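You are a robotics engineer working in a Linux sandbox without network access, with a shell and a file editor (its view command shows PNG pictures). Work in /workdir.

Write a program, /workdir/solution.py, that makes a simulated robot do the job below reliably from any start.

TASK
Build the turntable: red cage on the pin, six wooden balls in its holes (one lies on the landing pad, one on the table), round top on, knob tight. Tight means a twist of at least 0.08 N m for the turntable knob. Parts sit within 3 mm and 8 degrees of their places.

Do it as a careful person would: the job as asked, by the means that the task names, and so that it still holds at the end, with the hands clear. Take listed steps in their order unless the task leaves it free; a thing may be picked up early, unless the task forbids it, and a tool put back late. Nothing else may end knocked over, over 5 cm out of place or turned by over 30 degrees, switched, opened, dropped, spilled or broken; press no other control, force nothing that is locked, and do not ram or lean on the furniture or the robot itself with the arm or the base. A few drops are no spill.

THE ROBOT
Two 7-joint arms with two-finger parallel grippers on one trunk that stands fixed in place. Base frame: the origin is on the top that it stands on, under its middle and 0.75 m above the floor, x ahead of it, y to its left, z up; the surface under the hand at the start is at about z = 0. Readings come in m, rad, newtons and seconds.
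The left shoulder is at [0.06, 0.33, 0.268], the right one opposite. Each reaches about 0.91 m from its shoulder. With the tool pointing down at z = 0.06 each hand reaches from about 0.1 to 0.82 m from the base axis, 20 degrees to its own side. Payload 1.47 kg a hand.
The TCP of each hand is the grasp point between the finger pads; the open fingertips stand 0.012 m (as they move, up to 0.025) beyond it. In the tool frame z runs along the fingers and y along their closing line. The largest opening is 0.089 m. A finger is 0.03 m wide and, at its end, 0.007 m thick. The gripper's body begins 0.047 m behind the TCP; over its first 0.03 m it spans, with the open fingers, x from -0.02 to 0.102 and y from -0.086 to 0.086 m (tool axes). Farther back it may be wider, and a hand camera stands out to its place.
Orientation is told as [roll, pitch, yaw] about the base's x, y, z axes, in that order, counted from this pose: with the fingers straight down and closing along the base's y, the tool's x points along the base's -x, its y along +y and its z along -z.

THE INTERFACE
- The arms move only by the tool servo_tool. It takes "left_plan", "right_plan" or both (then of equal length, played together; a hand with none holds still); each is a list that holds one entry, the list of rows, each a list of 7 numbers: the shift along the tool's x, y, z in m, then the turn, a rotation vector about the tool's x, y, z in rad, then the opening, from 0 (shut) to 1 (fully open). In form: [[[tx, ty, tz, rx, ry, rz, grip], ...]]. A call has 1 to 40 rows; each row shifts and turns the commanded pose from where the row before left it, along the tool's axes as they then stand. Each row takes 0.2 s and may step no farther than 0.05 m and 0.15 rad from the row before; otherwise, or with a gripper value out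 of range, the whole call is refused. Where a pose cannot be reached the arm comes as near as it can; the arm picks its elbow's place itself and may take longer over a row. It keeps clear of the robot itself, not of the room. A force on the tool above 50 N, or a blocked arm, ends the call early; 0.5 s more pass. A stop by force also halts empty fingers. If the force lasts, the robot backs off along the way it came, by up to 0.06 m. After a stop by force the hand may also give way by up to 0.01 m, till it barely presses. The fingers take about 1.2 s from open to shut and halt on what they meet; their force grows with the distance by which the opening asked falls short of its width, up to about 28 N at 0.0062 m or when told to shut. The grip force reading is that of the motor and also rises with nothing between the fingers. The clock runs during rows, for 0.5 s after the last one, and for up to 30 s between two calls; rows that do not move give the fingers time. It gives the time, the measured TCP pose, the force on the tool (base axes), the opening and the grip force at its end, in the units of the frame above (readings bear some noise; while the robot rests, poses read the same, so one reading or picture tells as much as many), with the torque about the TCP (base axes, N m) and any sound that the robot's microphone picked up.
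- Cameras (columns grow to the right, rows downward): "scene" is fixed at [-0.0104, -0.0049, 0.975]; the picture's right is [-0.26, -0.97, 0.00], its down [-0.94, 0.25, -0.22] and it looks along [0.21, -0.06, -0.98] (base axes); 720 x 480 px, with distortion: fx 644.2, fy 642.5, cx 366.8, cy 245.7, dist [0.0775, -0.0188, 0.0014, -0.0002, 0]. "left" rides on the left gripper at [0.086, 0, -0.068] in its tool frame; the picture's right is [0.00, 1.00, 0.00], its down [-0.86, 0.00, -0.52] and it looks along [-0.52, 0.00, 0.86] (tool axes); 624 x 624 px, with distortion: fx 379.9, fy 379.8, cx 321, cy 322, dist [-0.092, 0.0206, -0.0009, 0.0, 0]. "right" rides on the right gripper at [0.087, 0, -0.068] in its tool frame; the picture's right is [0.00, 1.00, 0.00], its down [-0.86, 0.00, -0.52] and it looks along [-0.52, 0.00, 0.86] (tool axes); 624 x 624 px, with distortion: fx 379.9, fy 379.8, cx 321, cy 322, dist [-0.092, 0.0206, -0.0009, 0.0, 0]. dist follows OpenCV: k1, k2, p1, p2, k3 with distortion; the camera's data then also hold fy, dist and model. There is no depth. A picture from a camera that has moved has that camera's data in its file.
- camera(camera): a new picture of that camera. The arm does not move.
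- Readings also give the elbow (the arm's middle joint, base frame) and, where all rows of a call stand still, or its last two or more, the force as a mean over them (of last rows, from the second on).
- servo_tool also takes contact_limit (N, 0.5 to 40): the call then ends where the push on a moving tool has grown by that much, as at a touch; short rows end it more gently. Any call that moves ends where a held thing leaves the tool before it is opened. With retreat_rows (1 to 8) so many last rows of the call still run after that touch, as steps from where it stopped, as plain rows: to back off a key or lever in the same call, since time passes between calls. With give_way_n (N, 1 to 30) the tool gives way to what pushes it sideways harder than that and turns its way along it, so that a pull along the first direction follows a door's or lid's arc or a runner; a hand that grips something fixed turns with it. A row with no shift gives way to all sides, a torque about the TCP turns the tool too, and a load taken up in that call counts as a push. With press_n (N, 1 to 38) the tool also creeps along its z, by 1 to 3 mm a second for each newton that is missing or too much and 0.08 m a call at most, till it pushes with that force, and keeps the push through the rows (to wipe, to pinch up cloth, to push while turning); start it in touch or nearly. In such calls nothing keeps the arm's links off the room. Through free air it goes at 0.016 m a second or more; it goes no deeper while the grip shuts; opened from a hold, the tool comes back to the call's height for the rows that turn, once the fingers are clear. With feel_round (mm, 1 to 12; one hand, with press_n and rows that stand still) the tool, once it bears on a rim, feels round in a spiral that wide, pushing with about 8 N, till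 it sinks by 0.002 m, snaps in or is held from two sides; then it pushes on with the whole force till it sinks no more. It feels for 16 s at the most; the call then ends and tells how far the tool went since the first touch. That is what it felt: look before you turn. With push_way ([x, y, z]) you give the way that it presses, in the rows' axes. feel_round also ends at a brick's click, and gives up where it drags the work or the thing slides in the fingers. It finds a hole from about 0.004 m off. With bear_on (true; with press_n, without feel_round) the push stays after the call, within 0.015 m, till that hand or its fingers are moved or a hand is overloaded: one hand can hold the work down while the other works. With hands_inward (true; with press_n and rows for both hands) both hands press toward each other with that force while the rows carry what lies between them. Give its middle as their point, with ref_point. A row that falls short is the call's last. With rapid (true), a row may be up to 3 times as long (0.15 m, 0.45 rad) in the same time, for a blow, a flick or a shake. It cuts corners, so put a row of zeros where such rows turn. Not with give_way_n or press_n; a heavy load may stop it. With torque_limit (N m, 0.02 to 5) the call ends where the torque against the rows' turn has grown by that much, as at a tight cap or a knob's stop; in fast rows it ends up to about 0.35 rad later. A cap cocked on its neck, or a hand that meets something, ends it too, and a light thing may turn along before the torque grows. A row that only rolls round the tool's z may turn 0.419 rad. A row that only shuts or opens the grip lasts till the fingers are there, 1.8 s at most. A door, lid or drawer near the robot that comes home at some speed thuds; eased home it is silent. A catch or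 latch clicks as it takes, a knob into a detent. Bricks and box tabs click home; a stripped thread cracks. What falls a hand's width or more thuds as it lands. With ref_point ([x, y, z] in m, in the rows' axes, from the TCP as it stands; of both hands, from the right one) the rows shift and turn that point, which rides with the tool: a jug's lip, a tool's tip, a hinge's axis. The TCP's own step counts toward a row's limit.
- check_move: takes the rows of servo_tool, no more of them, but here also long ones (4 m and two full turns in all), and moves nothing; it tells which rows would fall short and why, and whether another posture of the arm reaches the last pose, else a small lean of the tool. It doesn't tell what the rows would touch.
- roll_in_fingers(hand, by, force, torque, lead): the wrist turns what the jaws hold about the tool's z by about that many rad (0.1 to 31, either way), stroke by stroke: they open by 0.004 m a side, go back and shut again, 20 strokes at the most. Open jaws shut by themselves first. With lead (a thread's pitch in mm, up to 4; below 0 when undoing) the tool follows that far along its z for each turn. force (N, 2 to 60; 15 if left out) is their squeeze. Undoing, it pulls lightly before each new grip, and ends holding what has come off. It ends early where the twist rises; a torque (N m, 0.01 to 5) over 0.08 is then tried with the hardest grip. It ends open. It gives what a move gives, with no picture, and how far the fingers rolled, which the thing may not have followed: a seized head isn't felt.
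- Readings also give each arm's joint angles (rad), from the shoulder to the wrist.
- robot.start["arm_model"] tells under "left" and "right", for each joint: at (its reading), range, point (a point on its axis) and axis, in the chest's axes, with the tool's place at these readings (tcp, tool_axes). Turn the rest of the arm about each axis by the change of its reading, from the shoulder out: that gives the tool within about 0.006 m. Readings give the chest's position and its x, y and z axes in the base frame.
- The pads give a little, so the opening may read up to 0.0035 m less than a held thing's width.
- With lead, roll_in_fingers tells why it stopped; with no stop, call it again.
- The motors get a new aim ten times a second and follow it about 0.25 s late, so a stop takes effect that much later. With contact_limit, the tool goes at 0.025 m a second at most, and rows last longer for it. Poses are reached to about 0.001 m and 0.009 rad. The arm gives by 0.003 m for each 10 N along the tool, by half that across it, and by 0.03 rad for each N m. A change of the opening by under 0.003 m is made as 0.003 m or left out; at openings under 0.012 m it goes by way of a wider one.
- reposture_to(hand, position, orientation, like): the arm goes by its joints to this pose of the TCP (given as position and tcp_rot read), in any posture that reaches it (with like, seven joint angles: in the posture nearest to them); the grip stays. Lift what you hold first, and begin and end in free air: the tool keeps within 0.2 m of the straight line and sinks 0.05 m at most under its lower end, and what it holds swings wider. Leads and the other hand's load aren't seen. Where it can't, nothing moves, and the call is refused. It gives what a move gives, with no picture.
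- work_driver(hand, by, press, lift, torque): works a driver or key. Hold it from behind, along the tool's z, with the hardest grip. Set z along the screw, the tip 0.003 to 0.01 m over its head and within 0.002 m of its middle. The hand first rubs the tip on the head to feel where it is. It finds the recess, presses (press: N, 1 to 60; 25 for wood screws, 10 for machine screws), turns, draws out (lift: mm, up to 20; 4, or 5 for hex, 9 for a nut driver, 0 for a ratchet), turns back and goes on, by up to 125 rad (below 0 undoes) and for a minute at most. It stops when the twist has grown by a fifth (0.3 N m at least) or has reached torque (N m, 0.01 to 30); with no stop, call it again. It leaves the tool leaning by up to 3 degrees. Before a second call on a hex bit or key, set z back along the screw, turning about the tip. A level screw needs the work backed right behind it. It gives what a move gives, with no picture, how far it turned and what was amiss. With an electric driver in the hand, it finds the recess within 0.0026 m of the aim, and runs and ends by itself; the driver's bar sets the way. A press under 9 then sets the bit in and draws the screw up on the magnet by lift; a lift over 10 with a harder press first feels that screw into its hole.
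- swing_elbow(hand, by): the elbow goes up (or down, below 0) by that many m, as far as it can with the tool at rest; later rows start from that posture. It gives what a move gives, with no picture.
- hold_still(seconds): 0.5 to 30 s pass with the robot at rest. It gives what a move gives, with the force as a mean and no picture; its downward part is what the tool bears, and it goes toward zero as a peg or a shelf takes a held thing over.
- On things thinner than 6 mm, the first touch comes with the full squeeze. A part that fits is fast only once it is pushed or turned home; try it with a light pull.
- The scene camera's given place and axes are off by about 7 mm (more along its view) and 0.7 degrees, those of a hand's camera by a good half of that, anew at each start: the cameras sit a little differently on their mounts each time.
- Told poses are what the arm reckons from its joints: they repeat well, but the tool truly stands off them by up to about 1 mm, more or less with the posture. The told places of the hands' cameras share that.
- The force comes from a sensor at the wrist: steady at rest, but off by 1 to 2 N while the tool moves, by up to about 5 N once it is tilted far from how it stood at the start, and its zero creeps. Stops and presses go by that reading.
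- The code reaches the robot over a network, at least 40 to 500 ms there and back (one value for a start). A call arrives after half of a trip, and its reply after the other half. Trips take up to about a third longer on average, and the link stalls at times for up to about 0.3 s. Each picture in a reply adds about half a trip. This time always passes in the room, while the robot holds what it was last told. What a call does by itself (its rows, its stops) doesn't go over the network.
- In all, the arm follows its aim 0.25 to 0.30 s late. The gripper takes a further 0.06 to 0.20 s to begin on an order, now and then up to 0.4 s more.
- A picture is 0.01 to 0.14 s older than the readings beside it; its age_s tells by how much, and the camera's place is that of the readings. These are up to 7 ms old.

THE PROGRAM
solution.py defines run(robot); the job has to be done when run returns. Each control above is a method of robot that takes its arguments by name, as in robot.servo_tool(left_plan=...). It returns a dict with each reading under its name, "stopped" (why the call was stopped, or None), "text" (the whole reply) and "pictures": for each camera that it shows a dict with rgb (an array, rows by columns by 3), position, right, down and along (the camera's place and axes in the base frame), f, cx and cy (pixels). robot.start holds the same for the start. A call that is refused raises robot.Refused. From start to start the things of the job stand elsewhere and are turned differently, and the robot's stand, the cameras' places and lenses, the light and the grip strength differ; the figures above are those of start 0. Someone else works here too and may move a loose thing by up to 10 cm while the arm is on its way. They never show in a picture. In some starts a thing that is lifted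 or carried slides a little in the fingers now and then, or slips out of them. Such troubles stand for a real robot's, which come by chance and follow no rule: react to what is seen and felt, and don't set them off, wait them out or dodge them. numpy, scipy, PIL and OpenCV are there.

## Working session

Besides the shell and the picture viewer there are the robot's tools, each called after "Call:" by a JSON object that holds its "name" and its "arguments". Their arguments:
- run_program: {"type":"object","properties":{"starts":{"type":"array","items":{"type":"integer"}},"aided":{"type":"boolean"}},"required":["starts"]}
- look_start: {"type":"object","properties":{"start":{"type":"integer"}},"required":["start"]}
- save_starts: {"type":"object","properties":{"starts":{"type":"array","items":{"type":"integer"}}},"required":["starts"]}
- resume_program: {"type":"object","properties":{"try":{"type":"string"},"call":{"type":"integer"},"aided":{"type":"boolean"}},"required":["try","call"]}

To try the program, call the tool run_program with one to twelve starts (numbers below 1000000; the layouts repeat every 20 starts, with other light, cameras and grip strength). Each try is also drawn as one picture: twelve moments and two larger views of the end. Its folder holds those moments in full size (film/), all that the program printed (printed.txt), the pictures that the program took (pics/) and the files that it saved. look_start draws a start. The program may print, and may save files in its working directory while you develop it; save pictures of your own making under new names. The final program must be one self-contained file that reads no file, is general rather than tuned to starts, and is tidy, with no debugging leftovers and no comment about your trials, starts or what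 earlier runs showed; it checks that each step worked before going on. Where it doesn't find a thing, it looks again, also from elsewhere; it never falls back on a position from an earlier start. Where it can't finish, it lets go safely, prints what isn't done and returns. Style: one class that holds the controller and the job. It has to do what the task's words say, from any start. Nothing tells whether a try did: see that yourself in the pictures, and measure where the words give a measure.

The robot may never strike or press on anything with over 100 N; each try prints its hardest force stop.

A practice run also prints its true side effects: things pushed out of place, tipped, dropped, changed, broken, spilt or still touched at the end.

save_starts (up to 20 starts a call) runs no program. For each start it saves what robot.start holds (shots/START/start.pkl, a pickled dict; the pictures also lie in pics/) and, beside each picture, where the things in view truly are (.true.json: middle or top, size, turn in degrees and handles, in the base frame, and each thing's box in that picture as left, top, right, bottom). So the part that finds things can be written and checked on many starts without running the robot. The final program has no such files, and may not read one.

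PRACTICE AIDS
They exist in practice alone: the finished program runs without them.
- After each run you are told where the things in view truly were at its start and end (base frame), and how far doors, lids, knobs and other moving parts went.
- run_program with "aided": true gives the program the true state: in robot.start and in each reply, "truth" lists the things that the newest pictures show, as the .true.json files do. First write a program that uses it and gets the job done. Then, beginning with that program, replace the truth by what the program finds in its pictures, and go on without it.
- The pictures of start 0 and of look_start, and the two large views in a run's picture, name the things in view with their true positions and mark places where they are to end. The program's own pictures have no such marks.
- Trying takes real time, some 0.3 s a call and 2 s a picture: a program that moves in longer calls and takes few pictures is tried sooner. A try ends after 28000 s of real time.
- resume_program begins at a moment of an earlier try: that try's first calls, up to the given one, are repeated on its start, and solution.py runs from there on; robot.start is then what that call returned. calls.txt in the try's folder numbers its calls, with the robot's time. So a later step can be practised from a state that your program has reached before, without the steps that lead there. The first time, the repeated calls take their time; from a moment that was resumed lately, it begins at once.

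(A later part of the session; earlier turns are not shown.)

```bash
cd /workdir && sed -n 1,520p main.py
```

```text
"""Builds the turntable: cage on the pin, six balls in its holes, round top on, knob tight.

Every part is found by fitting its round outlines to the edges in the hand cameras' pictures.
A part's state is [x, y, z, slope of its axis along x, slope along y, turn about its axis].
A tool pose is (position, matrix whose columns are the tool's axes). Units: m, rad, N.
"""
from contextlib import suppress
from types import SimpleNamespace

import cv2
import numpy as np
from scipy.ndimage import map_coordinates
from scipy.optimize import least_squares
from scipy.spatial.transform import Rotation

UP = np.array([0.0, 0.0, 1.0])

# The robot. In the tool frame, BODY outlines the underside of a gripper and its camera, BEHIND
# the room that its back needs next to something tall, and FINGER how thick a finger is at each z.
SHOULDERS = {"left": np.array([0.06, 0.33, 0.268]), "right": np.array([0.06, -0.33, 0.268])}
PARKS = {"left": np.array([0.3, 0.24, 0.3]), "right": np.array([0.27, -0.55, 0.33])}
SIDES = {"left": 1, "right": -1}
OTHER = {"left": "right", "right": "left"}
POSTS = np.array([[0.06, 0.33], [0.0, 0.0], [0.06, -0.33]])
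CAMERA = np.array([0.086, 0.0, -0.068])
BODY = np.array([(x, y, -0.047) for x in (-0.025, 0.025) for y in (-0.07, -0.035, 0, 0.035, 0.07)]
                + [(x, y, -0.047) for x in (0.05, 0.078, 0.104) for y in (-0.02, 0.02)])
BEHIND = np.array([(x, y, -0.08) for x in (-0.036, -0.046) for y in (-0.07, -0.035, 0, 0.035, 0.07)])
FINGER = ((0.003, 0.024), (0.01, 0.02), (0.018, -0.003))
WIDEST = 0.089

# How it works: distances of the camera, places round the stand to search, and grasping.
# A grip is a lean of the tool and how far off the fingers' middle the part is held.
FAR, NEAR = 0.38, 0.32
LOOKOUTS = np.array([(0.07, 0.2, 0), (0.07, -0.12, 0), (0.0, 0.0, 0.045), (0.0, 0.35, 0),
                     (0.22, 0.1, 0), (0.22, -0.2, 0), (0.03, -0.36, 0), (-0.14, 0.2, 0), (-0.14, 0.0, 0)])
CALIBRATION_VIEWS = ((0.3, 0.0, 0.7), (0.2, -0.25, 0.7), (0.22, 0.25, 1.8), (0.21, 0.0, 2.9))
YAWS = np.radians(np.arange(-180, 180, 10))
GRIPS = [(lean, -0.02 * lean) for lean in np.arange(-7, 10) * 0.07] + [(0.0, -0.009), (0.0, 0.009)]
TRAVEL_HEIGHTS, CLEAR_HEIGHT = (0.125, 0.14), 0.27
SLACK = 0.014
TRIES = 5
FIRM_TWIST = 0.2

# The parts. A disc's origin is the middle of its upper face, a ball's or the knob's its centre.
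BALL_RADIUS = 0.0095
HOLE_CIRCLE = 0.035
PIN_TIP = 0.049

# The height of each origin over the stand's board when the turntable is built.
SEATS = {"stand": 0.0, "cage": 0.009, "ball": 0.0095, "top": 0.025, "knob": 0.0455}

# Per part: its width in the grip, how far below its origin the fingertips go and its foot lies,
# and the lookout to search first.
PARTS = {
    "cage": SimpleNamespace(width=0.028, depth=-0.002, foot=0.009, lookout=0),
    "ball": SimpleNamespace(width=0.019, depth=0.005, foot=0.0095, lookout=0),
    "top": SimpleNamespace(width=0.036, depth=-0.002, foot=0.006, lookout=1),
    "knob": SimpleNamespace(width=0.028, depth=0.004, foot=0.008, lookout=0),
}

# Colour steps from the inside of an outline to its outside; the best row counts.
WOOD = np.array([[0.8, 0.5, -0.3], [-0.3, 0.3, 0.9]])
RED = np.array([[0.7, -0.9, 0.0]])
LIGHT = np.array([[0.6, 0.6, 0.6]])
ANY = np.vstack([LIGHT, WOOD, RED, -LIGHT, -WOOD, -RED])
MAT_TINT = np.array([1.0, 1.16, 1.2])

# Outlines: (radius, height over the origin, side, colour step, number of the cage's hole).
# Side 1 shows only on the half that faces the camera, -1 only on the far half, 0 all round.
OUTLINES = {
    "stand": [(0.056, 0.0, 0, WOOD, None), (0.0336, 0.0, 0, LIGHT, None),
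              (0.0365, 0.0, 0, -LIGHT, None)],
    "stand rim": [(0.056, 0.0, 0, WOOD, None)],
    "cage": [(0.05, 0.0, -1, RED, None), (0.05, -0.0043, 1, RED, None)]
    + [(0.0101, height, side, -RED, hole)
       for hole in range(6) for height, side in ((0.0, 1), (-0.0043, -1))],
    "top": [(0.054, 0.0, 0, WOOD, None), (0.0055, 0.012, 0, -LIGHT, None)],
    "top rim": [(0.054, 0.0, 0, WOOD, None)],
    "cage rim": [(0.05, 0.0, 0, RED, None)],
    "knob": [(0.013, 0.008, -1, -LIGHT, None), (0.013, -0.008, 1, -LIGHT, None)],
    "ball": [(BALL_RADIUS, 0.0, 0, ANY, None)],
}
DISCS = ("stand", "cage", "top")
FACE_RADII = {"stand": (0.025, 0.045), "cage": (0.01, 0.02), "top": (0.03, 0.043),
              "knob": (0.004, 0.009), "ball": (0.0025, 0.005)}
SPOTS = 0.28 * np.array([(x, y) for x in range(-3, 4) for y in range(-3, 4) if x * x + y * y <= 9])
CLEAR = {"stand": 0.4, "cage": 0.5, "top": 0.55, "knob": 0.22, "ball": 0.36}
NUDGE = [0.001, 0.001, 0.001, 0, 0, 0]
USUAL_HEIGHT = {"stand": 0.0385, "cage": 0.013, "top": 0.014, "knob": 0.012, "ball": 0.016}


def unit(vector):
    return vector / np.maximum(np.linalg.norm(vector, axis=-1, keepdims=True), 1e-12)


def heading(angle):
    return np.stack([np.cos(angle), np.sin(angle), np.zeros_like(angle)], axis=-1)


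def gap(a, b):
    """Distance between two places, seen from above."""
    return np.linalg.norm(np.asarray(a)[..., :2] - np.asarray(b)[..., :2], axis=-1)


def upright(point):
    """The state of a part that stands level at this point."""
    return np.r_[point[:3], 0.0, 0.0, 0.0]


def axis_of(state):
    return unit(np.concatenate([state[..., 3:5], np.ones_like(state[..., :1])], axis=-1))


def across(axis):
    """Two directions at right angles to an axis and to each other."""
    second = unit(np.cross(axis, [1.0, 0.0, 0.0]))
    return np.cross(second, axis), second


def make_view(picture, mount, gains):
    """A picture with its camera; mount is the camera's shift and turn from its told place, and
    gains undo its colour cast."""
    left, _, right = np.linalg.svd(np.array([picture[k] for k in ("right", "down", "along")]).T)
    return SimpleNamespace(
        rgb=cv2.GaussianBlur(np.minimum(picture["rgb"] * gains, 255).astype(np.float32), (0, 0), 0.8),
        told_place=np.array(picture["position"], float), told_axes=left @ right, mount=mount,
        focal=np.array([picture["f"], picture.get("fy", picture["f"])]),
        centre=np.array([picture["cx"], picture["cy"]]),
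        dist=np.array(picture.get("dist", np.zeros(5)), float), grain={})


def eye(view):
    return view.told_place + view.told_axes @ view.mount[:3]


def project(view, points):
    """The pixels of points in the base frame; those far out of view land outside the picture."""
    local = (points - eye(view)) @ view.told_axes @ Rotation.from_rotvec(view.mount[3:]).as_matrix()
    x, y = (np.clip(local[..., i] / np.maximum(local[..., 2], 1e-3), -1.3, 1.3) for i in (0, 1))
    k1, k2, p1, p2, k3 = view.dist
    r2 = x * x + y * y
    radial = 1 + r2 * (k1 + r2 * (k2 + r2 * k3))
    bent = [x * radial + 2 * p1 * x * y + p2 * (r2 + 2 * x * x),
            y * radial + 2 * p2 * x * y + p1 * (r2 + 2 * y * y)]
    return np.stack(bent, axis=-1) * view.focal + view.centre


def in_picture(view, pixels, margin=3):
    return np.all((pixels > margin) & (pixels < np.array(view.rgb.shape[1::-1]) - 1 - margin), -1)


def sample(image, pixels):
    where = [pixels[..., 1], pixels[..., 0]]
    return np.stack([map_coordinates(image[..., i], where, order=1, mode="nearest")
                     for i in range(image.shape[2])], axis=-1)


def outline(view, kind, state, count=48):
    """Pixels [..., outline, point], outward normals and visibility of a part's outlines."""
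    middle = state[..., None, :3]
    axis = unit(eye(view) - middle) if kind == "ball" else axis_of(state)[..., None, :]
    first, second = across(axis)
    angles = np.linspace(0, 2 * np.pi, count, endpoint=False)[:, None]
    outward = np.cos(angles) * first + np.sin(angles) * second
    circles, shown = [], []
    for radius, height, side, _, hole in OUTLINES[kind]:
        points = middle + height * axis + radius * outward
        if hole is not None:
            angle = state[..., None, 5:] + hole * np.pi / 3
            points = points + HOLE_CIRCLE * (np.cos(angle) * first + np.sin(angle) * second)
        circles.append(points)
        shown.append(side * np.sum(outward * (eye(view) - points), axis=-1) >= 0)
    pixels = project(view, np.stack(circles, axis=-3))
    along = unit(np.roll(pixels, -1, axis=-2) - np.roll(pixels, 1, axis=-2))
    normals = np.stack([-along[..., 1], along[..., 0]], axis=-1)
    return pixels, normals, np.stack(shown, axis=-2)


def edge_grain(view, blur):
    """Per pixel the doubled direction of the colour edge: of length near 1 on any clear edge,
    and near 0 on smooth shading."""
    if blur not in view.grain:
        image = cv2.GaussianBlur(np.sqrt(view.rgb + 8), (0, 0), blur)
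        dy, dx = np.gradient(image, axis=(0, 1))
        xx, yy, xy = (dx * dx).sum(-1), (dy * dy).sum(-1), (dx * dy).sum(-1)
        energy = xx + yy + 1e-9
        weight = 1 / (energy + 0.015 / blur)
        if blur < 1:
            weight *= np.clip(2 - 2 * cv2.GaussianBlur(energy, (0, 0), 2) / energy, 0, 1)
        view.grain[blur] = np.dstack([xx - yy, 2 * xy]) * weight[..., None]
    return view.grain[blur]


def outline_score(view, kind, states, blur):
    """For each state, how well edges run along its outlines: up to 1."""
    scores = []
    for batch in np.array_split(states, len(states) // 2000 + 1):
        pixels, normals, shown = outline(view, kind, batch, 24)
        grain = sample(edge_grain(view, blur), pixels)
        x, y = normals[..., 0], normals[..., 1]
        agree = (x * x - y * y) * grain[..., 0] + 2 * x * y * grain[..., 1]
        scores.append((agree * shown * in_picture(view, pixels)).sum((1, 2)) / shown.sum((1, 2)))
    return np.concatenate(scores)


def find_edges(view, kind, state, reach):
    """The strongest fitting edge within reach pixels across each point of the outlines."""
    pixels, normals, shown = outline(view, kind, state)
    steps = np.arange(-reach - 1.5, reach + 1.6, 0.5)
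    colours = sample(view.rgb, pixels[..., None, :] + normals[..., None, :] * steps[:, None])
    falls = colours[..., :-4, :] - colours[..., 4:, :]
    strength = np.stack([(fall @ line[3].T).max(-1) for fall, line in zip(falls, OUTLINES[kind])])
    best = strength[..., 1:-1].argmax(-1)[..., None] + 1
    before, peak, after = (np.take_along_axis(strength, best + i, -1)[..., 0] for i in (-1, 0, 1))
    bend = np.minimum(before - 2 * peak + after, -1e-6)
    offset = steps[best[..., 0] + 2] + np.clip(0.25 * (before - after) / bend, -0.5, 0.5)
    found = shown & in_picture(view, pixels) & (peak > np.maximum(3.0, np.maximum(before, after)))
    return SimpleNamespace(pixels=pixels + normals * offset[..., None], normals=normals,
                           shown=shown, found=found, offset=offset)


def misfit(views, kind, state, edges):
    return np.concatenate([((outline(view, kind, state)[0] - e.pixels) * e.normals).sum(-1)[e.found]
                           for view, e in zip(views, edges)])


def support(view, kind, state):
    """The share of a part's visible outlines that lies on edges of the right colours."""
    edges = find_edges(view, kind, state, 3)
    slack = max(1.2, 0.0006 * view.focal[0] / np.linalg.norm(eye(view) - state[:3]))
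    return (edges.found & (abs(edges.offset) < slack)).sum() / edges.shown.sum()


def fit(views, kind, guess, spread, reaches, mount_spread=np.zeros(6)):
    """The state near guess that suits the edges. With mount_spread it also adjusts the mount."""
    mount = views[0].mount
    start, spread = np.r_[guess, mount], np.r_[spread, mount_spread]
    free = np.diag(spread)[spread > 0]

    def state_at(change):
        values = start + change @ free
        mount[:] = values[6:]
        return values[:6]

    change = np.zeros(len(free))
    for reach in reaches:
        edges = [find_edges(view, kind, state_at(change), reach) for view in views]
        change = least_squares(lambda c: np.r_[misfit(views, kind, state_at(c), edges), 0.3 * c],
                               change, loss="cauchy", f_scale=0.2 * reach, max_nfev=15).x
    return state_at(change)


def varied(state, *ways):
    """All states made by adding to state one row of each list of changes."""
    states = state[None]
    for changes in ways:
        states = (states[:, None] + changes[None]).reshape(-1, 6)
    return states


def shifts(direction, reach, step):
    """Changes of a state along a direction, which may leave out the state's last entries."""
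    count = int(round(reach / step))
    return np.arange(-count, count + 1)[:, None] * step * np.pad(direction, (0, 6 - len(direction)))


def has_colour(kind, colours):
    red, green, blue = np.moveaxis(colours + 1.0, -1, 0)
    if kind == "cage":
        return (green < 0.52 * red) & (blue > 0.55 * green)
    if kind == "knob":
        return (red < 110) & (green > 0.72 * red) & (green < 1.2 * red) & (blue > 0.55 * red)
    pale = (red > 50) & (green > 0.68 * red) & (green < 1.03 * red) & (blue > 0.38 * red)
    return pale & ((blue < 0.86 * red) | (red > 240))


def ring_pixels(view, states, radii):
    """The pixels on level rings round each state."""
    ring = (np.array(radii)[:, None, None] * heading(np.arange(8) * np.pi / 4)).reshape(-1, 3)
    return project(view, states[..., None, :3] + ring)


def roundness(view, states):
    """For each state, how much the picture is shaded like a ball lit from some side: up to 1.
    It goes by blue, which is the last colour to be overexposed on wood."""
    middle = states[:, None, :3]
    first, second = across(unit(eye(view) - middle))
    points = middle + BALL_RADIUS * (SPOTS[:, :1] * first + SPOTS[:, 1:] * second)
    shade = sample(view.rgb[..., 2:], project(view, points))[..., 0] + 1
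    shade = shade / shade.mean(-1, keepdims=True) - 1
    normals = np.c_[SPOTS, np.sqrt(1 - (SPOTS ** 2).sum(-1))]
    lit = np.vstack([np.maximum(normals @ normals.T, 0) ** power for power in (0.6, 1.2, 2)])
    match = (shade @ unit(lit - lit.mean(-1, keepdims=True)).T).max(-1)
    return 1 - np.sqrt(1 - match ** 2 / ((shade ** 2).sum(-1) + 0.012))


def shape_score(view, kind, states):
    """For each state, how well the picture shows the part's shape there: up to about 1."""
    if kind in DISCS:
        return outline_score(view, kind + " rim", states, 3.0)
    sharp = outline_score(view, kind, states, 0.7)
    if kind == "ball":
        return (sharp + outline_score(view, kind, states, 1.0)) / 2 + roundness(view, states) - 0.8
    marks = sample(edge_grain(view, 0.7), ring_pixels(view, states, FACE_RADII[kind]))
    return sharp - np.linalg.norm(marks, axis=-1).mean(-1)


def likeness(view, kind, states):
    """The shape's score for each state where the part's colour shows, and 0 elsewhere."""
    fits = in_picture(view, project(view, states[:, :3]))
    face = sample(view.rgb, ring_pixels(view, states[fits], FACE_RADII[kind]))
    coloured = has_colour(kind, face).mean(-1) > 0.6
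    if kind == "knob":
        around = sample(view.rgb, ring_pixels(view, states[fits], [0.022]))
        around /= face.mean(-2, keepdims=True) + 1
        coloured &= ((around.mean(-1) > 1.15) | (around[..., 2] > 1.15 * around[..., 0])).mean(-1) > 0.4
    fits[fits] = coloured
    scores = np.zeros(len(states))
    scores[fits] = shape_score(view, kind, states[fits])
    return scores


def candidates(view, kind, around, reach):
    """The states at which a part of this kind seems to lie near a point, best first."""
    step = (4.0 if kind in DISCS else 1.5) * (eye(view)[2] - around[2]) / view.focal[0]
    states = varied(upright(around), shifts([1, 0], reach, step), shifts([0, 1], reach, step))
    scores, found = likeness(view, kind, states), []
    while len(found) < 25 and scores.max() > 0.5 * CLEAR[kind]:
        found.append(states[scores.argmax()])
        scores[gap(states, found[-1]) < 1.5 * OUTLINES[kind][0][0]] = 0
    return found


def best_of(views, kind, states):
    return states[sum(shape_score(view, kind, states) for view in views).argmax()]


def measure(views, kind, guess, leeway, most_tilt=0.4):
    """The state of a part near guess; leeway lists (direction, how far off it may be that way)."""
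    pixel = np.linalg.norm(guess[:3] - eye(views[0])) / views[0].focal[0]
    step = pixel * (4.0 if kind in DISCS else 1.2)
    ways = [shifts(direction, reach, step) for direction, reach in leeway]
    if kind not in DISCS:
        state = best_of(views, kind, varied(guess, *ways))
        return fit(views, kind, state, [0.003, 0.003, 0.003, 0, 0, 0], (1.5, 1.5))
    tilt = 0.0 if kind == "stand" else most_tilt
    ways += [shifts([0, 0, 0, 1], tilt, 0.1), shifts([0, 0, 0, 0, 1], tilt, 0.1)]
    state = best_of(views, kind, varied(guess, *ways))
    state = fit(views, kind + " rim", state, [0.01, 0.01, 0.01, tilt, tilt, 0], (6, 3))
    if kind == "cage":
        turns = varied(state, shifts([0, 0, 0, 0, 0, 1], 0.52, 0.03))
        state = turns[sum(outline_score(view, kind, turns, 1.5) for view in views).argmax()]
    return fit(views, kind, state, [0.01, 0.01, 0.01, tilt, tilt, 0.2 * (kind == "cage")], (4, 2))


def measure_held(view, kind, expected, closing):
    """The state of a part between fingers that close along a line; it may have slid in them."""
    sight = unit(expected - eye(view))
    leeway = [(np.cross(sight, closing), 0.01), (closing, 0.001), (sight, 0.001 if kind == "ball" else 0.007)]
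    states = [upright(expected)] + [measure([view], kind, upright(expected), leeway, tilt) for tilt in (0, 0.3)]
    _, level, tilted = (support(view, kind, state) for state in states)
    return states[np.argmax([0.3, level, tilted - 0.1])]


def clarity_of(views, kind, state):
    """How clearly all the views show such a part at this state: up to 1."""
    likenesses = [likeness(view, kind, state[None])[0] for view in views]
    return min(np.mean(likenesses), np.mean([support(view, kind, state) for view in views]))


def find_parts(views, kind, around, reach):
    """The sightings of a kind of part that two views give within reach of a point, clearest first."""
    sightings = []
    for first, second in (views, views[::-1]):
        for guess in candidates(first, kind, around, reach):
            sight = guess[:3] - eye(first)
            if all(np.linalg.norm(np.cross(seen.state[:3] - guess[:3], unit(sight))) > 0.008
                   for seen in sightings):
                play = 0.008 * np.linalg.norm(sight)
                state = measure([first, second], kind, guess,
                                [(unit(sight), 0.03), ([1, 0], play), ([0, 1], play)])
                clarity = clarity_of(views, kind, state)
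                if clarity > 0.72 * CLEAR[kind] and all(gap(state, seen.state) > 0.01 for seen in sightings):
                    sightings.append(SimpleNamespace(state=state, clarity=clarity, views=views))
    return sorted(sightings, key=lambda seen: -seen.clarity)


def shows_floor(colours):
    """Whether colours are those of the bare table or of the mat."""
    red, green, blue = np.moveaxis(colours + 1.0, -1, 0)
    return ((blue < 0.5 * green) & (green > 0.42 * red)) | (green + blue > 2.08 * red + 2)


def shows_board(views, state):
    """Whether the rim of the stand's board shows round this state."""
    state = fit(views, "stand rim", state, NUDGE, (4, 2))
    return np.mean([support(view, "stand rim", state) for view in views]) > 0.35


def empty_holes(views, cage):
    """The angles of the holes whose red far wall shows, as no ball hides it."""
    angles = cage[5] + np.arange(6) * np.pi / 3
    holes = cage[:3] + HOLE_CIRCLE * heading(angles)
    empty = np.zeros(6, bool)
    for view in views:
        away = np.arctan2(*(holes - eye(view)).T[1::-1])[:, None] + np.linspace(-0.4, 0.4, 5)
        walls = sample(view.rgb, project(view, holes[:, None] + 0.0097 * heading(away)))
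        empty |= has_colour("cage", walls).mean(-1) > 0.5
    return angles[empty]


def wrapped(angle):
    return (angle + np.pi) % (2 * np.pi) - np.pi


def turned(rotation_vector):
    return Rotation.from_rotvec(rotation_vector).as_matrix()


def orient(yaw, lean=0.0, axis=UP):
    """Tool axes for fingers that point down an axis; a lean above 0 raises the camera."""
    closing = unit(np.cross(axis, heading(yaw)))
    return np.column_stack([np.cross(axis, closing), closing, -axis]) @ turned([0, lean, 0])


def bearing(hand, point):
    return np.arctan2(*(point - SHOULDERS[hand])[1::-1])


def yaw_of(hand, pose, swivel=np.pi):
    """The tool's yaw, counted so that it lies within half a turn of this swivel from the arm."""
    middle = bearing(hand, pose[0]) + swivel
    return middle + wrapped(np.arctan2(-pose[1][0, 1], pose[1][1, 1]) - middle)


def within_reach(hand, pose):
    """Whether the wrist can take this pose, clear of the robot's posts and of the parked hand."""
    position, axes = pose
    flange = position - 0.247 * axes[:, 2] - SHOULDERS[hand]
    outward = unit(flange * [1, 1, 0])
    wrist = flange - 0.076 * unit(outward - axes[:, 2] * (outward @ axes[:, 2]))
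    body = position + BODY @ axes.T
    return (abs(yaw_of(hand, pose) - bearing(hand, position) - np.pi) < np.pi - 0.3
            and 0.15 < np.linalg.norm(wrist) < 0.63 and wrist @ outward > 0.06
            and gap(body[:, None], POSTS).min() > 0.085
            and np.linalg.norm(body - SHOULDERS[OTHER[hand]], axis=-1).min() > 0.125
            and gap(position, PARKS[OTHER[hand]]) > 0.24)


def hand_for(place):
    return "left" if place[1] > -0.2 else "right"


def option(cost, position, axes, **details):
    return SimpleNamespace(cost=cost, pose=(position, axes), **details)


def hold_point(kind, lean=0.0, aside=0.0):
    """Where a part's origin belongs in the tool frame, given how deep the fingers may reach."""
    part = PARTS[kind]
    fingertips = np.sqrt(0.055 ** 2 - (part.width / 2 - 0.009) ** 2) - 0.03
    return np.array([aside, 0.0, fingertips - part.depth + (0.015 - abs(aside)) * np.tan(abs(lean))])


def obstacles(seen, points):
    """For each point near a sighted part, whether a thing lies under it, and whether that is a
    tall, dark one."""
    low, high = (np.array([sample(view.rgb, project(view, points * [1, 1, 0] + height * UP))
                           for view in seen.views]) for height in (seen.state[2], 0.09))
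    taken = ~shows_floor(low).any(0)
    return taken, taken & ~shows_floor(high).any(0) & (np.maximum(low, high).max((0, 2)) < 80)


def clutter(seen, pose, opening, stand):
    """How much the fingers and the gripper would overhang other things round a sighted part,
    above all tall ones and the stand."""
    fingers = [(x, side * (opening / 2 + y), z) for y, z in FINGER for x in (-0.016, 0, 0.016)
               for side in (-1, 1)]
    fingers, body, behind = (pose[0] + shape @ pose[1].T for shape in (fingers, BODY, BEHIND))
    hand = np.vstack([fingers, body])
    hits = (gap(hand, stand) < 0.022) & (hand[:, 2] < stand[2] + PIN_TIP + 0.005)
    if seen.state[2] < stand[2]:
        hits |= (gap(hand, stand) < 0.062) & (hand[:, 2] < stand[2] + SEATS["top"] + 0.005)
    taken, tall = obstacles(seen, body)
    return (3 * np.sqrt(hits.sum()) + tall.sum() + np.mean(taken * np.where(body[:, 2] < 0.06, 3.0, 0.5))
            + 3 * obstacles(seen, fingers[:12])[0].mean() + 3 * obstacles(seen, behind)[1].mean())


class TurntableBuilder:
    """Moves the two arms and builds the turntable with them."""

    def __init__(self, robot):
        self.robot = robot
        self.reply = robot.start
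        self.aim = {hand: self.pose(hand) for hand in SHOULDERS}
        self.opening = dict.fromkeys(SHOULDERS, WIDEST)
        self.mount = {hand: np.zeros(6) for hand in SHOULDERS}
        self.gains = {hand: np.ones(3) for hand in SHOULDERS}
        self.stand = {}
        self.leads = {kind: [] for kind in PARTS}
        self.held = None

    # Moving

    def reading(self, hand, name):
        return np.array(self.reply[f"{hand}_{name}"], float)

    def pose(self, hand):
        turn = Rotation.from_euler("xyz", self.reading(hand, "tcp_rot")).as_matrix()
        return self.reading(hand, "position"), turn @ orient(0.0)

    def rows(self, hand, poses, step, turn):
        """Rows through these poses that turn the wrist the way round that its joint allows."""
        position, axes = self.aim[hand]
        yaw = yaw_of(hand, self.aim[hand], np.pi + SIDES[hand] * self.reading(hand, "joint angles")[6])
        tilt = Rotation.from_matrix(orient(yaw).T @ axes).as_rotvec()
        rows = []
        for goal in poses:
            goal_yaw = yaw_of(hand, goal)
```

```bash
cd /workdir && sed -n 520,1030p main.py
```

```text
            goal_yaw = yaw_of(hand, goal)
            goal_tilt = Rotation.from_matrix(orient(goal_yaw).T @ goal[1]).as_rotvec()
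            count = 1 + int(max(np.linalg.norm(goal[0] - position) / step,
                                (abs(goal_yaw - yaw) + np.linalg.norm(goal_tilt - tilt)) / turn))
            for share in np.arange(1, count + 1) / count:
                after = orient(yaw + share * (goal_yaw - yaw)) @ turned(tilt + share * (goal_tilt - tilt))
                rows.append(np.r_[axes.T @ (goal[0] - position) / count,
                                  Rotation.from_matrix(axes.T @ after).as_rotvec(),
                                  self.opening[hand] / WIDEST].tolist())
                axes = after
            position, yaw, tilt = goal[0], goal_yaw, goal_tilt
        return rows

    def move(self, hand, *poses, step=0.035, turn=0.13, rest=1, **limits):
        """Goes through the poses and tells whether a touch, a twist or a block ended that early."""
        rows = self.rows(hand, poses, step, turn)
        rows += [[0.0] * 6 + rows[-1][6:]] * rest
        for first in range(0, len(rows), 40):
            self.reply = self.robot.servo_tool(**{f"{hand}_plan": [rows[first:first + 40]]}, **limits)
            if self.reply["stopped"]:
                break
        stopped = bool(self.reply["stopped"])
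        (position, axes), (true_position, true_axes) = poses[-1], self.pose(hand)
        lag = true_position - position
        if gap(true_position, position) > 0.003 or "feel_round" in limits:
            position = true_position
        elif stopped or "press_n" in limits or abs(lag[2]) > 0.003:
            position = position + UP * lag
        self.aim[hand] = position, true_axes if abs(true_axes - axes).max() > 0.02 else axes
        return stopped

    def shift(self, hand, offset, **manner):
        position, axes = self.aim[hand]
        return self.move(hand, (position + offset, axes), **manner)

    def steer(self, hand, pose, **manner):
        """A move that makes up for how far the arm now stands off its aim."""
        lag = self.aim[hand][0] - self.pose(hand)[0]
        return self.move(hand, (pose[0] + lag, pose[1]), **manner)

    def pressing(self, hand, force):
        """The settings for pushing down with this force, allowing for the unloaded sensor's drift."""
        return {"press_n": max(1.0, force + self.reading(hand, "wrist_force")[2]),
                "push_way": (-self.aim[hand][1][2]).tolist()}

    def grip(self, hand, opening):
        self.opening[hand] = opening
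        self.reply = self.robot.servo_tool(**{f"{hand}_plan": [[[0.0] * 6 + [opening / WIDEST]]]})

    def routes(self, hand, pose):
        """The ways to a pose: up, across above the work, and down. A held part is turned before it
        is over the stand. Near the other arm, a wide turn is made where the camera has room for it."""
        lowest = np.clip(pose[0][2], *TRAVEL_HEIGHTS)
        start, end = ((np.r_[position[:2], max(position[2], lowest)], axes)
                      for position, axes in (self.aim[hand], pose))
        if self.held:
            via = end[0] + unit(start[0] - end[0]) * min(gap(start[0], end[0]), 0.14)
            yield start, (via, end[1]), end, pose
        yield start, end, pose
        post, middle = SHOULDERS[OTHER[hand]], (start[0] + end[0]) / 2
        if abs(yaw_of(hand, start) - yaw_of(hand, end)) > 0.5:
            for room, height in ((0.215, middle[2]), (0.32, CLEAR_HEIGHT)):
                via = np.r_[post[:2] + unit((middle - post)[:2]) * max(room, gap(middle, post)), height]
                yield start, (via, start[1]), (via, end[1]), end, pose

    def raise_elbow(self, hand):
        """Undoes the sideways drift of the elbow, which would run the shoulder into its stop."""
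        joints = self.reading(hand, "joint angles")
        if abs(joints[2]) > 0.4:
            position, axes = self.aim[hand]
            joints[[0, 2]] = -bearing(hand, position - 0.247 * axes[:, 2]), 0.0
            with suppress(self.robot.Refused):
                self.reply = self.robot.reposture_to(
                    hand=hand, position=position.tolist(), like=joints.tolist(),
                    orientation=Rotation.from_matrix(axes @ orient(0.0)).as_euler("xyz").tolist())

    def park(self, hand):
        """Takes a hand out of the way: up and away from the other arm, then to its own side."""
        for away in (0.04, 0.15):
            position, axes = self.aim[hand]
            if gap(position, PARKS[hand]) > 0.01:
                clear = position[:2] + away * unit((position - SHOULDERS[OTHER[hand]])[:2])
                self.move(hand, (np.r_[clear, max(position[2], CLEAR_HEIGHT)], axes),
                          (PARKS[hand], orient(bearing(hand, PARKS[hand]) + 0.5 * SIDES[hand])))

    def choose(self, hand, options):
        """The cheapest of the options that the arm can reach, with its route, or None."""
        self.park(OTHER[hand])
        yaw = yaw_of(hand, self.aim[hand])
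        options = [choice for choice in options if within_reach(hand, choice.pose)]
        options.sort(key=lambda choice: choice.cost + 0.1 * abs(yaw_of(hand, choice.pose) - yaw))
        for choice in options[:3] + options[3:60:6]:
            for choice.route in self.routes(hand, choice.pose):
                rows = self.rows(hand, choice.route, 0.15, 0.5)
                if "would fall short" not in self.robot.check_move(**{f"{hand}_plan": [rows]})["text"]:
                    return choice
        return None

    # Looking

    def snap(self, hand):
        picture = self.robot.camera(camera=hand)["pictures"][hand]
        return make_view(picture, self.mount[hand], self.gains[hand])

    def look(self, hand, target, distance, lean, yaw, aside=0.0):
        """A view of the target from about this distance, lean and yaw, or None if out of reach."""
        options = []
        for swing in YAWS:
            axes = orient(yaw + swing, lean)
            for farther in (1.0, 1.25, 1.5):
                sight = np.array([-0.3, aside, 0.954]) * distance * farther
                options.append(option(abs(swing) + 2 * farther, target - axes @ (CAMERA + sight), axes))
        choice = self.choose(hand, options)
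        if choice is None:
            return None
        self.opening[hand] = WIDEST
        self.move(hand, *choice.route)
        self.raise_elbow(hand)
        return self.snap(hand)

    def spot(self, hand, kind, target, distance, reach, lean=0.22, yaw=0.0):
        """Looks twice at the target; gives the parts of this kind within reach of it, the
        clearest first."""
        first = self.look(hand, target[:3], distance, lean, yaw, -0.17)
        second = first and self.look(hand, target[:3], distance, lean, yaw, 0.17)
        return find_parts([first, second], kind, target[:3], reach) if second else []

    def calibrate(self, hand, guess):
        """Learns from four views of the bare stand on its mat how this hand's camera sits, its
        colour cast, and where the stand is for this hand. Tells whether that worked."""
        views = [self.look(hand, guess, distance, lean, bearing(hand, guess) + SIDES[hand] * swivel)
                 for distance, lean, swivel in CALIBRATION_VIEWS]
        if None in views:
            return False
        spread = np.repeat([0.004, 0.007], 3)
        state = fit(views, "stand rim", upright(guess), [0.01, 0.01, 0, 0, 0, 0], (24, 12, 5), spread)
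        state = fit(views, "stand", state, [0.01, 0.01, 0.001, 0, 0, 0], (3, 2), spread)
        if min(support(view, "stand", state) for view in views) < 0.6:
            self.mount[hand][:] = 0
            return False
        self.stand[hand] = state[:3]
        mat = 1 + np.vstack([sample(view.rgb, ring_pixels(view, state[:3] * [1, 1, 0], [0.068, 0.074]))
                             for view in views])
        self.gains[hand] *= np.clip(MAT_TINT / np.percentile(mat / mat[:, :1], 70, axis=0), 0.7, 1.4)
        return True

    def find_stand(self):
        """Finds the stand with its pin, and calibrates both hand cameras on it."""
        for offset in LOOKOUTS:
            target = np.r_[offset[:2] + [0.2, -0.42], USUAL_HEIGHT["stand"]]
            for seen in self.spot(hand_for(target), "stand", target, FAR, 0.3):
                guess = np.r_[seen.state[:2], target[2]]
                if self.calibrate("right", guess) and self.calibrate("left", self.stand["right"]):
                    return
        raise RuntimeError("the stand was not found")

    def seated(self, kind, proud=0.0):
        """The sighting of this part if it sits level on the pin, at most so far above its seat,
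        else None. Follows the stand if that has been shifted."""
        seat = self.stand["left"] + UP * SEATS[kind]
        for swivel in (0.7, 2.2):
            for seen in self.spot("left", kind, seat, 0.2, 0.12, -0.3, bearing("left", seat) + swivel):
                state, board = seen.state, upright([*seen.state[:2], self.stand["left"][2]])
                if (seen.clarity > CLEAR[kind] and -0.0025 < state[2] - seat[2] < 0.0025 + proud
                        and np.hypot(*state[3:5]) < 0.07
                        and (gap(state, seat) < 0.004 or shows_board(seen.views, board))):
                    shifted = max(gap(state, seat) - 0.0005, 0) * unit((state[:3] - seat) * [1, 1, 0])
                    self.stand = {hand: place + shifted for hand, place in self.stand.items()}
                    return seen
        return None

    def is_loose(self, kind, state):
        """Whether a part lies about. A ball in the cage and the knob on its thread do not."""
        seat = self.stand["left"] + UP * SEATS[kind]
        in_place = gap(state, seat) < {"ball": 0.05, "knob": 0.008}.get(kind, 0.0)
        return state[2] > (seat[2] + 0.007 if in_place else 0.002)

    def sightings(self, kind):
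        """Close sightings of loose parts of a kind: first where some were seen, then all round,
        and then all round again from another side, where fainter ones count too."""
        leads = self.leads[kind]
        offsets = sorted(LOOKOUTS, key=lambda offset: gap(offset, LOOKOUTS[PARTS[kind].lookout]))
        lookouts = [(np.r_[self.stand["left"][:2], USUAL_HEIGHT[kind]] + offset, yaw)
                    for yaw in (0.0, 1.2) for offset in offsets]
        yaw = 0.0
        while leads or lookouts:
            if not leads:
                target, yaw = lookouts.pop(0)
                found = self.spot(hand_for(target), kind, target, FAR, 0.3, yaw=yaw)
                leads += [seen.state for seen in found if self.is_loose(kind, seen.state)]
                continue
            target = leads.pop(0)
            least = CLEAR[kind] * (0.8 if yaw else 1.0)
            found = [seen for seen in self.spot(hand_for(target), kind, target, NEAR, 0.12, yaw=yaw)
                     if seen.clarity > least and self.is_loose(kind, seen.state)]
            if found:
                seen = min(found, key=lambda seen: gap(seen.state, target))
                leads[:] = [lead for lead in leads if gap(lead, seen.state) > 0.015]
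                if gap(seen.state, target) < 0.03:
                    yield hand_for(target), seen
                else:
                    leads.insert(0, seen.state)

    # Handling

    def holds(self, hand, kind):
        return -0.0045 < self.reading(hand, "width") - PARTS[kind].width < 0.002

    def plan_grasp(self, hand, kind, seen, failures):
        """The best option to grasp a sighted part, unlike those that have failed, or None."""
        options = []
        axis = axis_of(seen.state) if np.hypot(*seen.state[3:5]) > 0.025 else UP
        for lean, aside in GRIPS:
            hold = hold_point(kind, lean, aside)
            if (kind == "knob" and lean) or (kind != "ball" and not self.pin_poses(hand, kind, hold, lean)):
                continue
            for yaw in YAWS:
                axes = orient(yaw, lean, axis)
                pose = seen.state[:3] - axes @ hold, axes
                cost = (100 * abs(aside) + max(0, -2 * lean) + 0.3 * abs(yaw)
                        + clutter(seen, pose, PARTS[kind].width + SLACK, self.stand[hand])
                        + sum(np.cos(yaw - failed.yaw) ** 2 / (1 + 5 * abs(lean - failed.lean))
                              for failed in failures))
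                options.append(option(cost, *pose, yaw=yaw, lean=lean, hold=hold))
        return self.choose(hand, options)

    def grasp(self, hand, kind, seen, plan):
        """Checks from close by that the part is still there, and takes it. Tells whether it did."""
        position, axes = plan.pose
        opening = self.opening[hand] = PARTS[kind].width + SLACK
        self.move(hand, *plan.route[:-2], (np.r_[position[:2], CLEAR_HEIGHT - 0.02], axes))
        if not self.move(hand, (position + 0.04 * axis_of(seen.state), axes), step=0.005, contact_limit=4):
            view = self.snap(hand)
            state = measure([view, *seen.views], kind, seen.state,
                            [(UP, 0.01), ([1, 0], 0.002), ([0, 1], 0.002)], most_tilt=0.0)
            if support(view, kind, fit([view], kind, state, NUDGE, (4, 2))) > 0.25:
                goal = state[:3] - axes @ plan.hold
                if self.steer(hand, (goal, axes), step=0.004, contact_limit=4):
                    self.shift(hand, 0.0015 * UP)
                if self.aim[hand][0][2] < goal[2] + 0.004:
                    self.grip(hand, 0.0)
                    if self.holds(hand, kind):
                        self.held = SimpleNamespace(hand=hand, kind=kind, lean=plan.lean,
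                                                    point=plan.hold, taken_at=plan.pose)
                        return True
                    self.grip(hand, opening)
        self.shift(hand, UP * (CLEAR_HEIGHT - self.aim[hand][0][2]))
        return False

    def fetch(self, kind):
        """Finds a loose part of this kind and grasps it."""
        failures = []
        for hand, seen in self.sightings(kind):
            plan = self.plan_grasp(hand, kind, seen, failures)
            if plan is None:
                hand = OTHER[hand]
                plan = self.plan_grasp(hand, kind, seen, failures)
            if plan is not None:
                if self.grasp(hand, kind, seen, plan):
                    return
                failures.append(plan)
                if len(failures) < TRIES:
                    self.leads[kind].insert(0, seen.state)
        raise RuntimeError(f"no loose {kind} could be found and grasped")

    def sweep(self, hand):
        """The longest run of yaws, clockwise, that the hand can take at the pin."""
        centre = self.stand[hand] + 0.07 * UP
        yaws = bearing(hand, centre) + np.arange(5.2, 0.8, -0.125)
        blocked = [i for i, yaw in enumerate(yaws) if not within_reach(hand, (centre, orient(yaw)))]
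        return max(np.split(yaws, blocked), key=len)[1:]

    def pin_poses(self, hand, kind, point, lean):
        """The options (cost, pose) for holding a part over the pin and lowering it to its seat."""
        stand, part, options = self.stand[hand], PARTS[kind], []
        best_yaw = max(self.sweep(hand), default=0.0) if kind == "knob" else 0.0
        for yaw in YAWS:
            axes = orient(yaw, lean)
            if within_reach(hand, (stand + UP * SEATS[kind] - axes @ point, axes)):
                hover = stand + UP * (PIN_TIP + part.foot + 0.012)
                options.append(option(0.3 * abs(wrapped(yaw - best_yaw)), hover - axes @ point, axes))
        return options

    def note_leads(self):
        """Notes where to look for a part like the one that leaves the hand: on the stand, and here."""
        hand, kind = self.held.hand, self.held.kind
        self.leads[kind][:0] = [upright(self.stand[hand] + UP * min(SEATS[kind] + 0.01, 0.035)),
                                upright([*self.pose(hand)[0][:2], USUAL_HEIGHT[kind]])]

    def still_held(self):
        """Whether the part is still in the fingers."""
        if self.reply["stopped"]:
            self.grip(self.held.hand, 0.0)
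        if not self.holds(self.held.hand, self.held.kind):
            self.note_leads()
            self.held = None
        return self.held is not None

    def carry(self, options):
        """Takes the held part to the best of the options and sees how it sits in the fingers.
        Gives that option, or None if the part was lost on the way."""
        held = self.held
        choice = self.choose(held.hand, options)
        if choice is None:
            raise RuntimeError(f"the {held.kind} can't be brought to the stand")
        self.move(held.hand, *choice.route, step=0.025)
        if not self.still_held():
            return None
        position, axes = self.pose(held.hand)
        state = measure_held(self.snap(held.hand), held.kind, position + axes @ held.point, axes[:, 1])
        held.point, held.axis = axes.T @ (state[:3] - position), axes.T @ axis_of(state)
        return choice

    def holding_at(self, place):
        """The pose near the present one that holds the part level at this place."""
        axes = self.aim[self.held.hand][1]
        axes = turned(np.cross(axes @ self.held.axis, UP)) @ axes
        return place - axes @ self.held.point, axes

    def release(self, hand):
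        self.grip(hand, min(self.reading(hand, "width") + 0.007, WIDEST))
        self.held = None
        self.shift(hand, 0.06 * UP)

    def put_back(self):
        """Takes the held part back to where it lay, lowers it until it rests, and lets go."""
        hand, (position, axes) = self.held.hand, self.held.taken_at
        choice = self.choose(hand, [option(0.0, position + 0.06 * UP, axes)])
        if choice:
            self.move(hand, *choice.route, step=0.025)
        self.shift(hand, -UP * self.aim[hand][0][2], step=0.004, contact_limit=3)
        self.note_leads()
        self.release(hand)

    def lower_on_pin(self, height, slack):
        """Brings the held part down the pin to within slack of this height over the stand, feeling
        for the hole where it catches. Tells whether it got there; with no stand under it, it is
        put back."""
        held = self.held
        hand, stand = held.hand, self.stand[held.hand]
        for _ in range(3):
            if not self.carry(self.pin_poses(hand, held.kind, held.point, held.lean)):
                return False
            for above in (0.007, 0.003):
                self.steer(hand, self.holding_at(stand + UP * (PIN_TIP + PARTS[held.kind].foot + above)),
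                           contact_limit=4)
            low, push = self.holding_at(stand + UP * height)[0][2], self.pressing(hand, 5)
            for coaxing in (push, dict(push, feel_round=4), dict(push, feel_round=4), None):
                touched = self.shift(hand, UP * (low - 0.009 - self.pose(hand)[0][2]), step=0.0015,
                                     contact_limit=3)
                if not touched and self.pose(hand)[0][2] < low - 0.007:
                    self.put_back()
                    return False
                if not self.still_held():
                    return False
                if self.pose(hand)[0][2] < low + slack:
                    return True
                if coaxing:
                    self.move(hand, self.aim[hand], rest=4, **coaxing)
        raise RuntimeError(f"the {held.kind} does not go on the pin")

    # The job

    def mount_disc(self, kind):
        """Puts the cage or the top on the pin, and tells whether it then sits there."""
        self.fetch(kind)
        if self.lower_on_pin(SEATS[kind], 0.006):
            self.release(self.held.hand)
        return self.seated(kind)

    def mount_cage(self):
        for _ in range(TRIES):
            if self.mount_disc("cage"):
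                return
            self.seated("stand")
        raise RuntimeError("the cage does not sit on the pin")

    def drop_in(self, holes):
        """Sets the held ball into one of these holes, with the fingers along the ring of holes.
        If they are all blocked, it is put back."""
        hand = self.held.hand
        options = []
        for angle in holes:
            hole = self.stand[hand] + HOLE_CIRCLE * heading(angle) + UP * (SEATS["ball"] + 0.0065)
            for swing in (0.0, -0.25, 0.25):
                for yaw in (angle + swing, angle + swing + np.pi):
                    axes = orient(yaw, self.held.lean)
                    options.append(option(0.3 * abs(wrapped(yaw)) + abs(swing),
                                          hole + 0.02 * UP - axes @ self.held.point, axes, hole=hole))
        while options:
            choice = self.carry(options)
            if choice is None:
                return
            position, axes = self.holding_at(choice.hole)
            position[2] = max(position[2], choice.pose[0][2] - 0.02)
            if not self.steer(hand, (position + 0.01 * UP, axes), contact_limit=4):
                self.steer(hand, (position, axes), step=0.004, contact_limit=4)
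            if self.pose(hand)[0][2] < position[2] + 0.004:
                self.release(hand)
                return
            options = [other for other in options if other.hole is not choice.hole]
        self.put_back()

    def load_balls(self):
        for _ in range(6 + 2 * TRIES):
            cage = self.seated("cage")
            if not cage:
                raise RuntimeError("the cage is no longer seen on the pin")
            holes = empty_holes(cage.views, cage.state)
            if len(holes) == 0:
                return
            self.fetch("ball")
            self.drop_in(holes)
        raise RuntimeError("the balls do not stay in the cage")

    def mount_top(self):
        for _ in range(TRIES):
            if self.mount_disc("top"):
                return
            if self.seated("cage"):
                self.load_balls()
        raise RuntimeError("the top does not sit on the balls")

    def stroke(self, hand, point, push):
        """Turns the gripped knob, which lies at this point of the tool, as far as the wrist goes.
        Tells whether it resisted."""
        position, axes = self.aim[hand]
        knob, start = position + axes @ point, yaw_of(hand, self.aim[hand])
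        poses = [(knob - orient(yaw) @ point, orient(yaw)) for yaw in self.sweep(hand) if yaw < start]
        return self.move(hand, self.aim[hand], *poses, torque_limit=0.1, **push)

    def start_knob(self):
        """Sets the knob on the pin's thread and gives it a first turn."""
        for _ in range(TRIES):
            self.fetch("knob")
            hand = self.held.hand
            push = self.pressing(hand, 3)
            if self.lower_on_pin(PIN_TIP + 0.003, 0.003):
                self.stroke(hand, self.held.point, push)
                self.release(hand)
            if self.seated("knob", proud=0.006):
                return
            self.seated("top")
        raise RuntimeError("the knob does not take the thread")

    def tighten(self, hand):
        """Grips the knob hard and turns it on in small steps. Tells whether it bore a firm twist."""
        unloaded = self.reading(hand, "ft_torque")[2]
        self.grip(hand, 0.0)
        for _ in range(14):
            position, axes = self.aim[hand]
            self.move(hand, (position, turned(-0.025 * UP) @ axes))
            if self.reading(hand, "ft_torque")[2] - unloaded > FIRM_TWIST:
                return True
        return False

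    def run_down(self, hand):
        """Turns the knob down its thread, stroke by stroke, and tells whether it got tight."""
        knob, point, axes = PARTS["knob"], hold_point("knob"), orient(self.sweep(hand)[0])
        centre = self.stand[hand] + UP * (SEATS["knob"] + point[2] + 0.002)
        approach = self.choose(hand, [option(0.0, centre + 0.03 * UP, axes)])
        if approach is None:
            return False
        self.opening[hand] = knob.width + SLACK
        self.move(hand, *approach.route)
        resists = False
        for _ in range(24):
            self.steer(hand, (centre, axes), contact_limit=4)
            push = self.pressing(hand, 3)
            self.grip(hand, knob.width - 0.004)
            if not self.holds(hand, "knob"):
                break
            if resists and self.tighten(hand):
                return True
            resists = self.stroke(hand, point, push)
            self.grip(hand, knob.width + SLACK)
            self.steer(hand, (centre + 0.004 * UP, axes))
        return False

    def fasten_knob(self):
        self.start_knob()
        for _ in range(3):
            tight = self.run_down("left")
            self.release("left")
            if self.seated("knob") and tight:
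                return
        raise RuntimeError("the knob does not get tight")

    def build(self):
        steps = [("finding the stand", self.find_stand),
                 ("cage on the pin", self.mount_cage),
                 ("six balls in the cage", self.load_balls),
                 ("top on", self.mount_top),
                 ("knob tight", self.fasten_knob)]
        try:
            while steps:
                steps[0][1]()
                steps.pop(0)
            print("The turntable is built.")
        except (RuntimeError, self.robot.Refused) as trouble:
            print(f"Not done: {', '.join(name for name, _ in steps)} ({trouble}).")
        with suppress(self.robot.Refused):
            if self.held:
                self.put_back()
            for hand in SHOULDERS:
                self.park(hand)


def run(robot):
    TurntableBuilder(robot).build()
```

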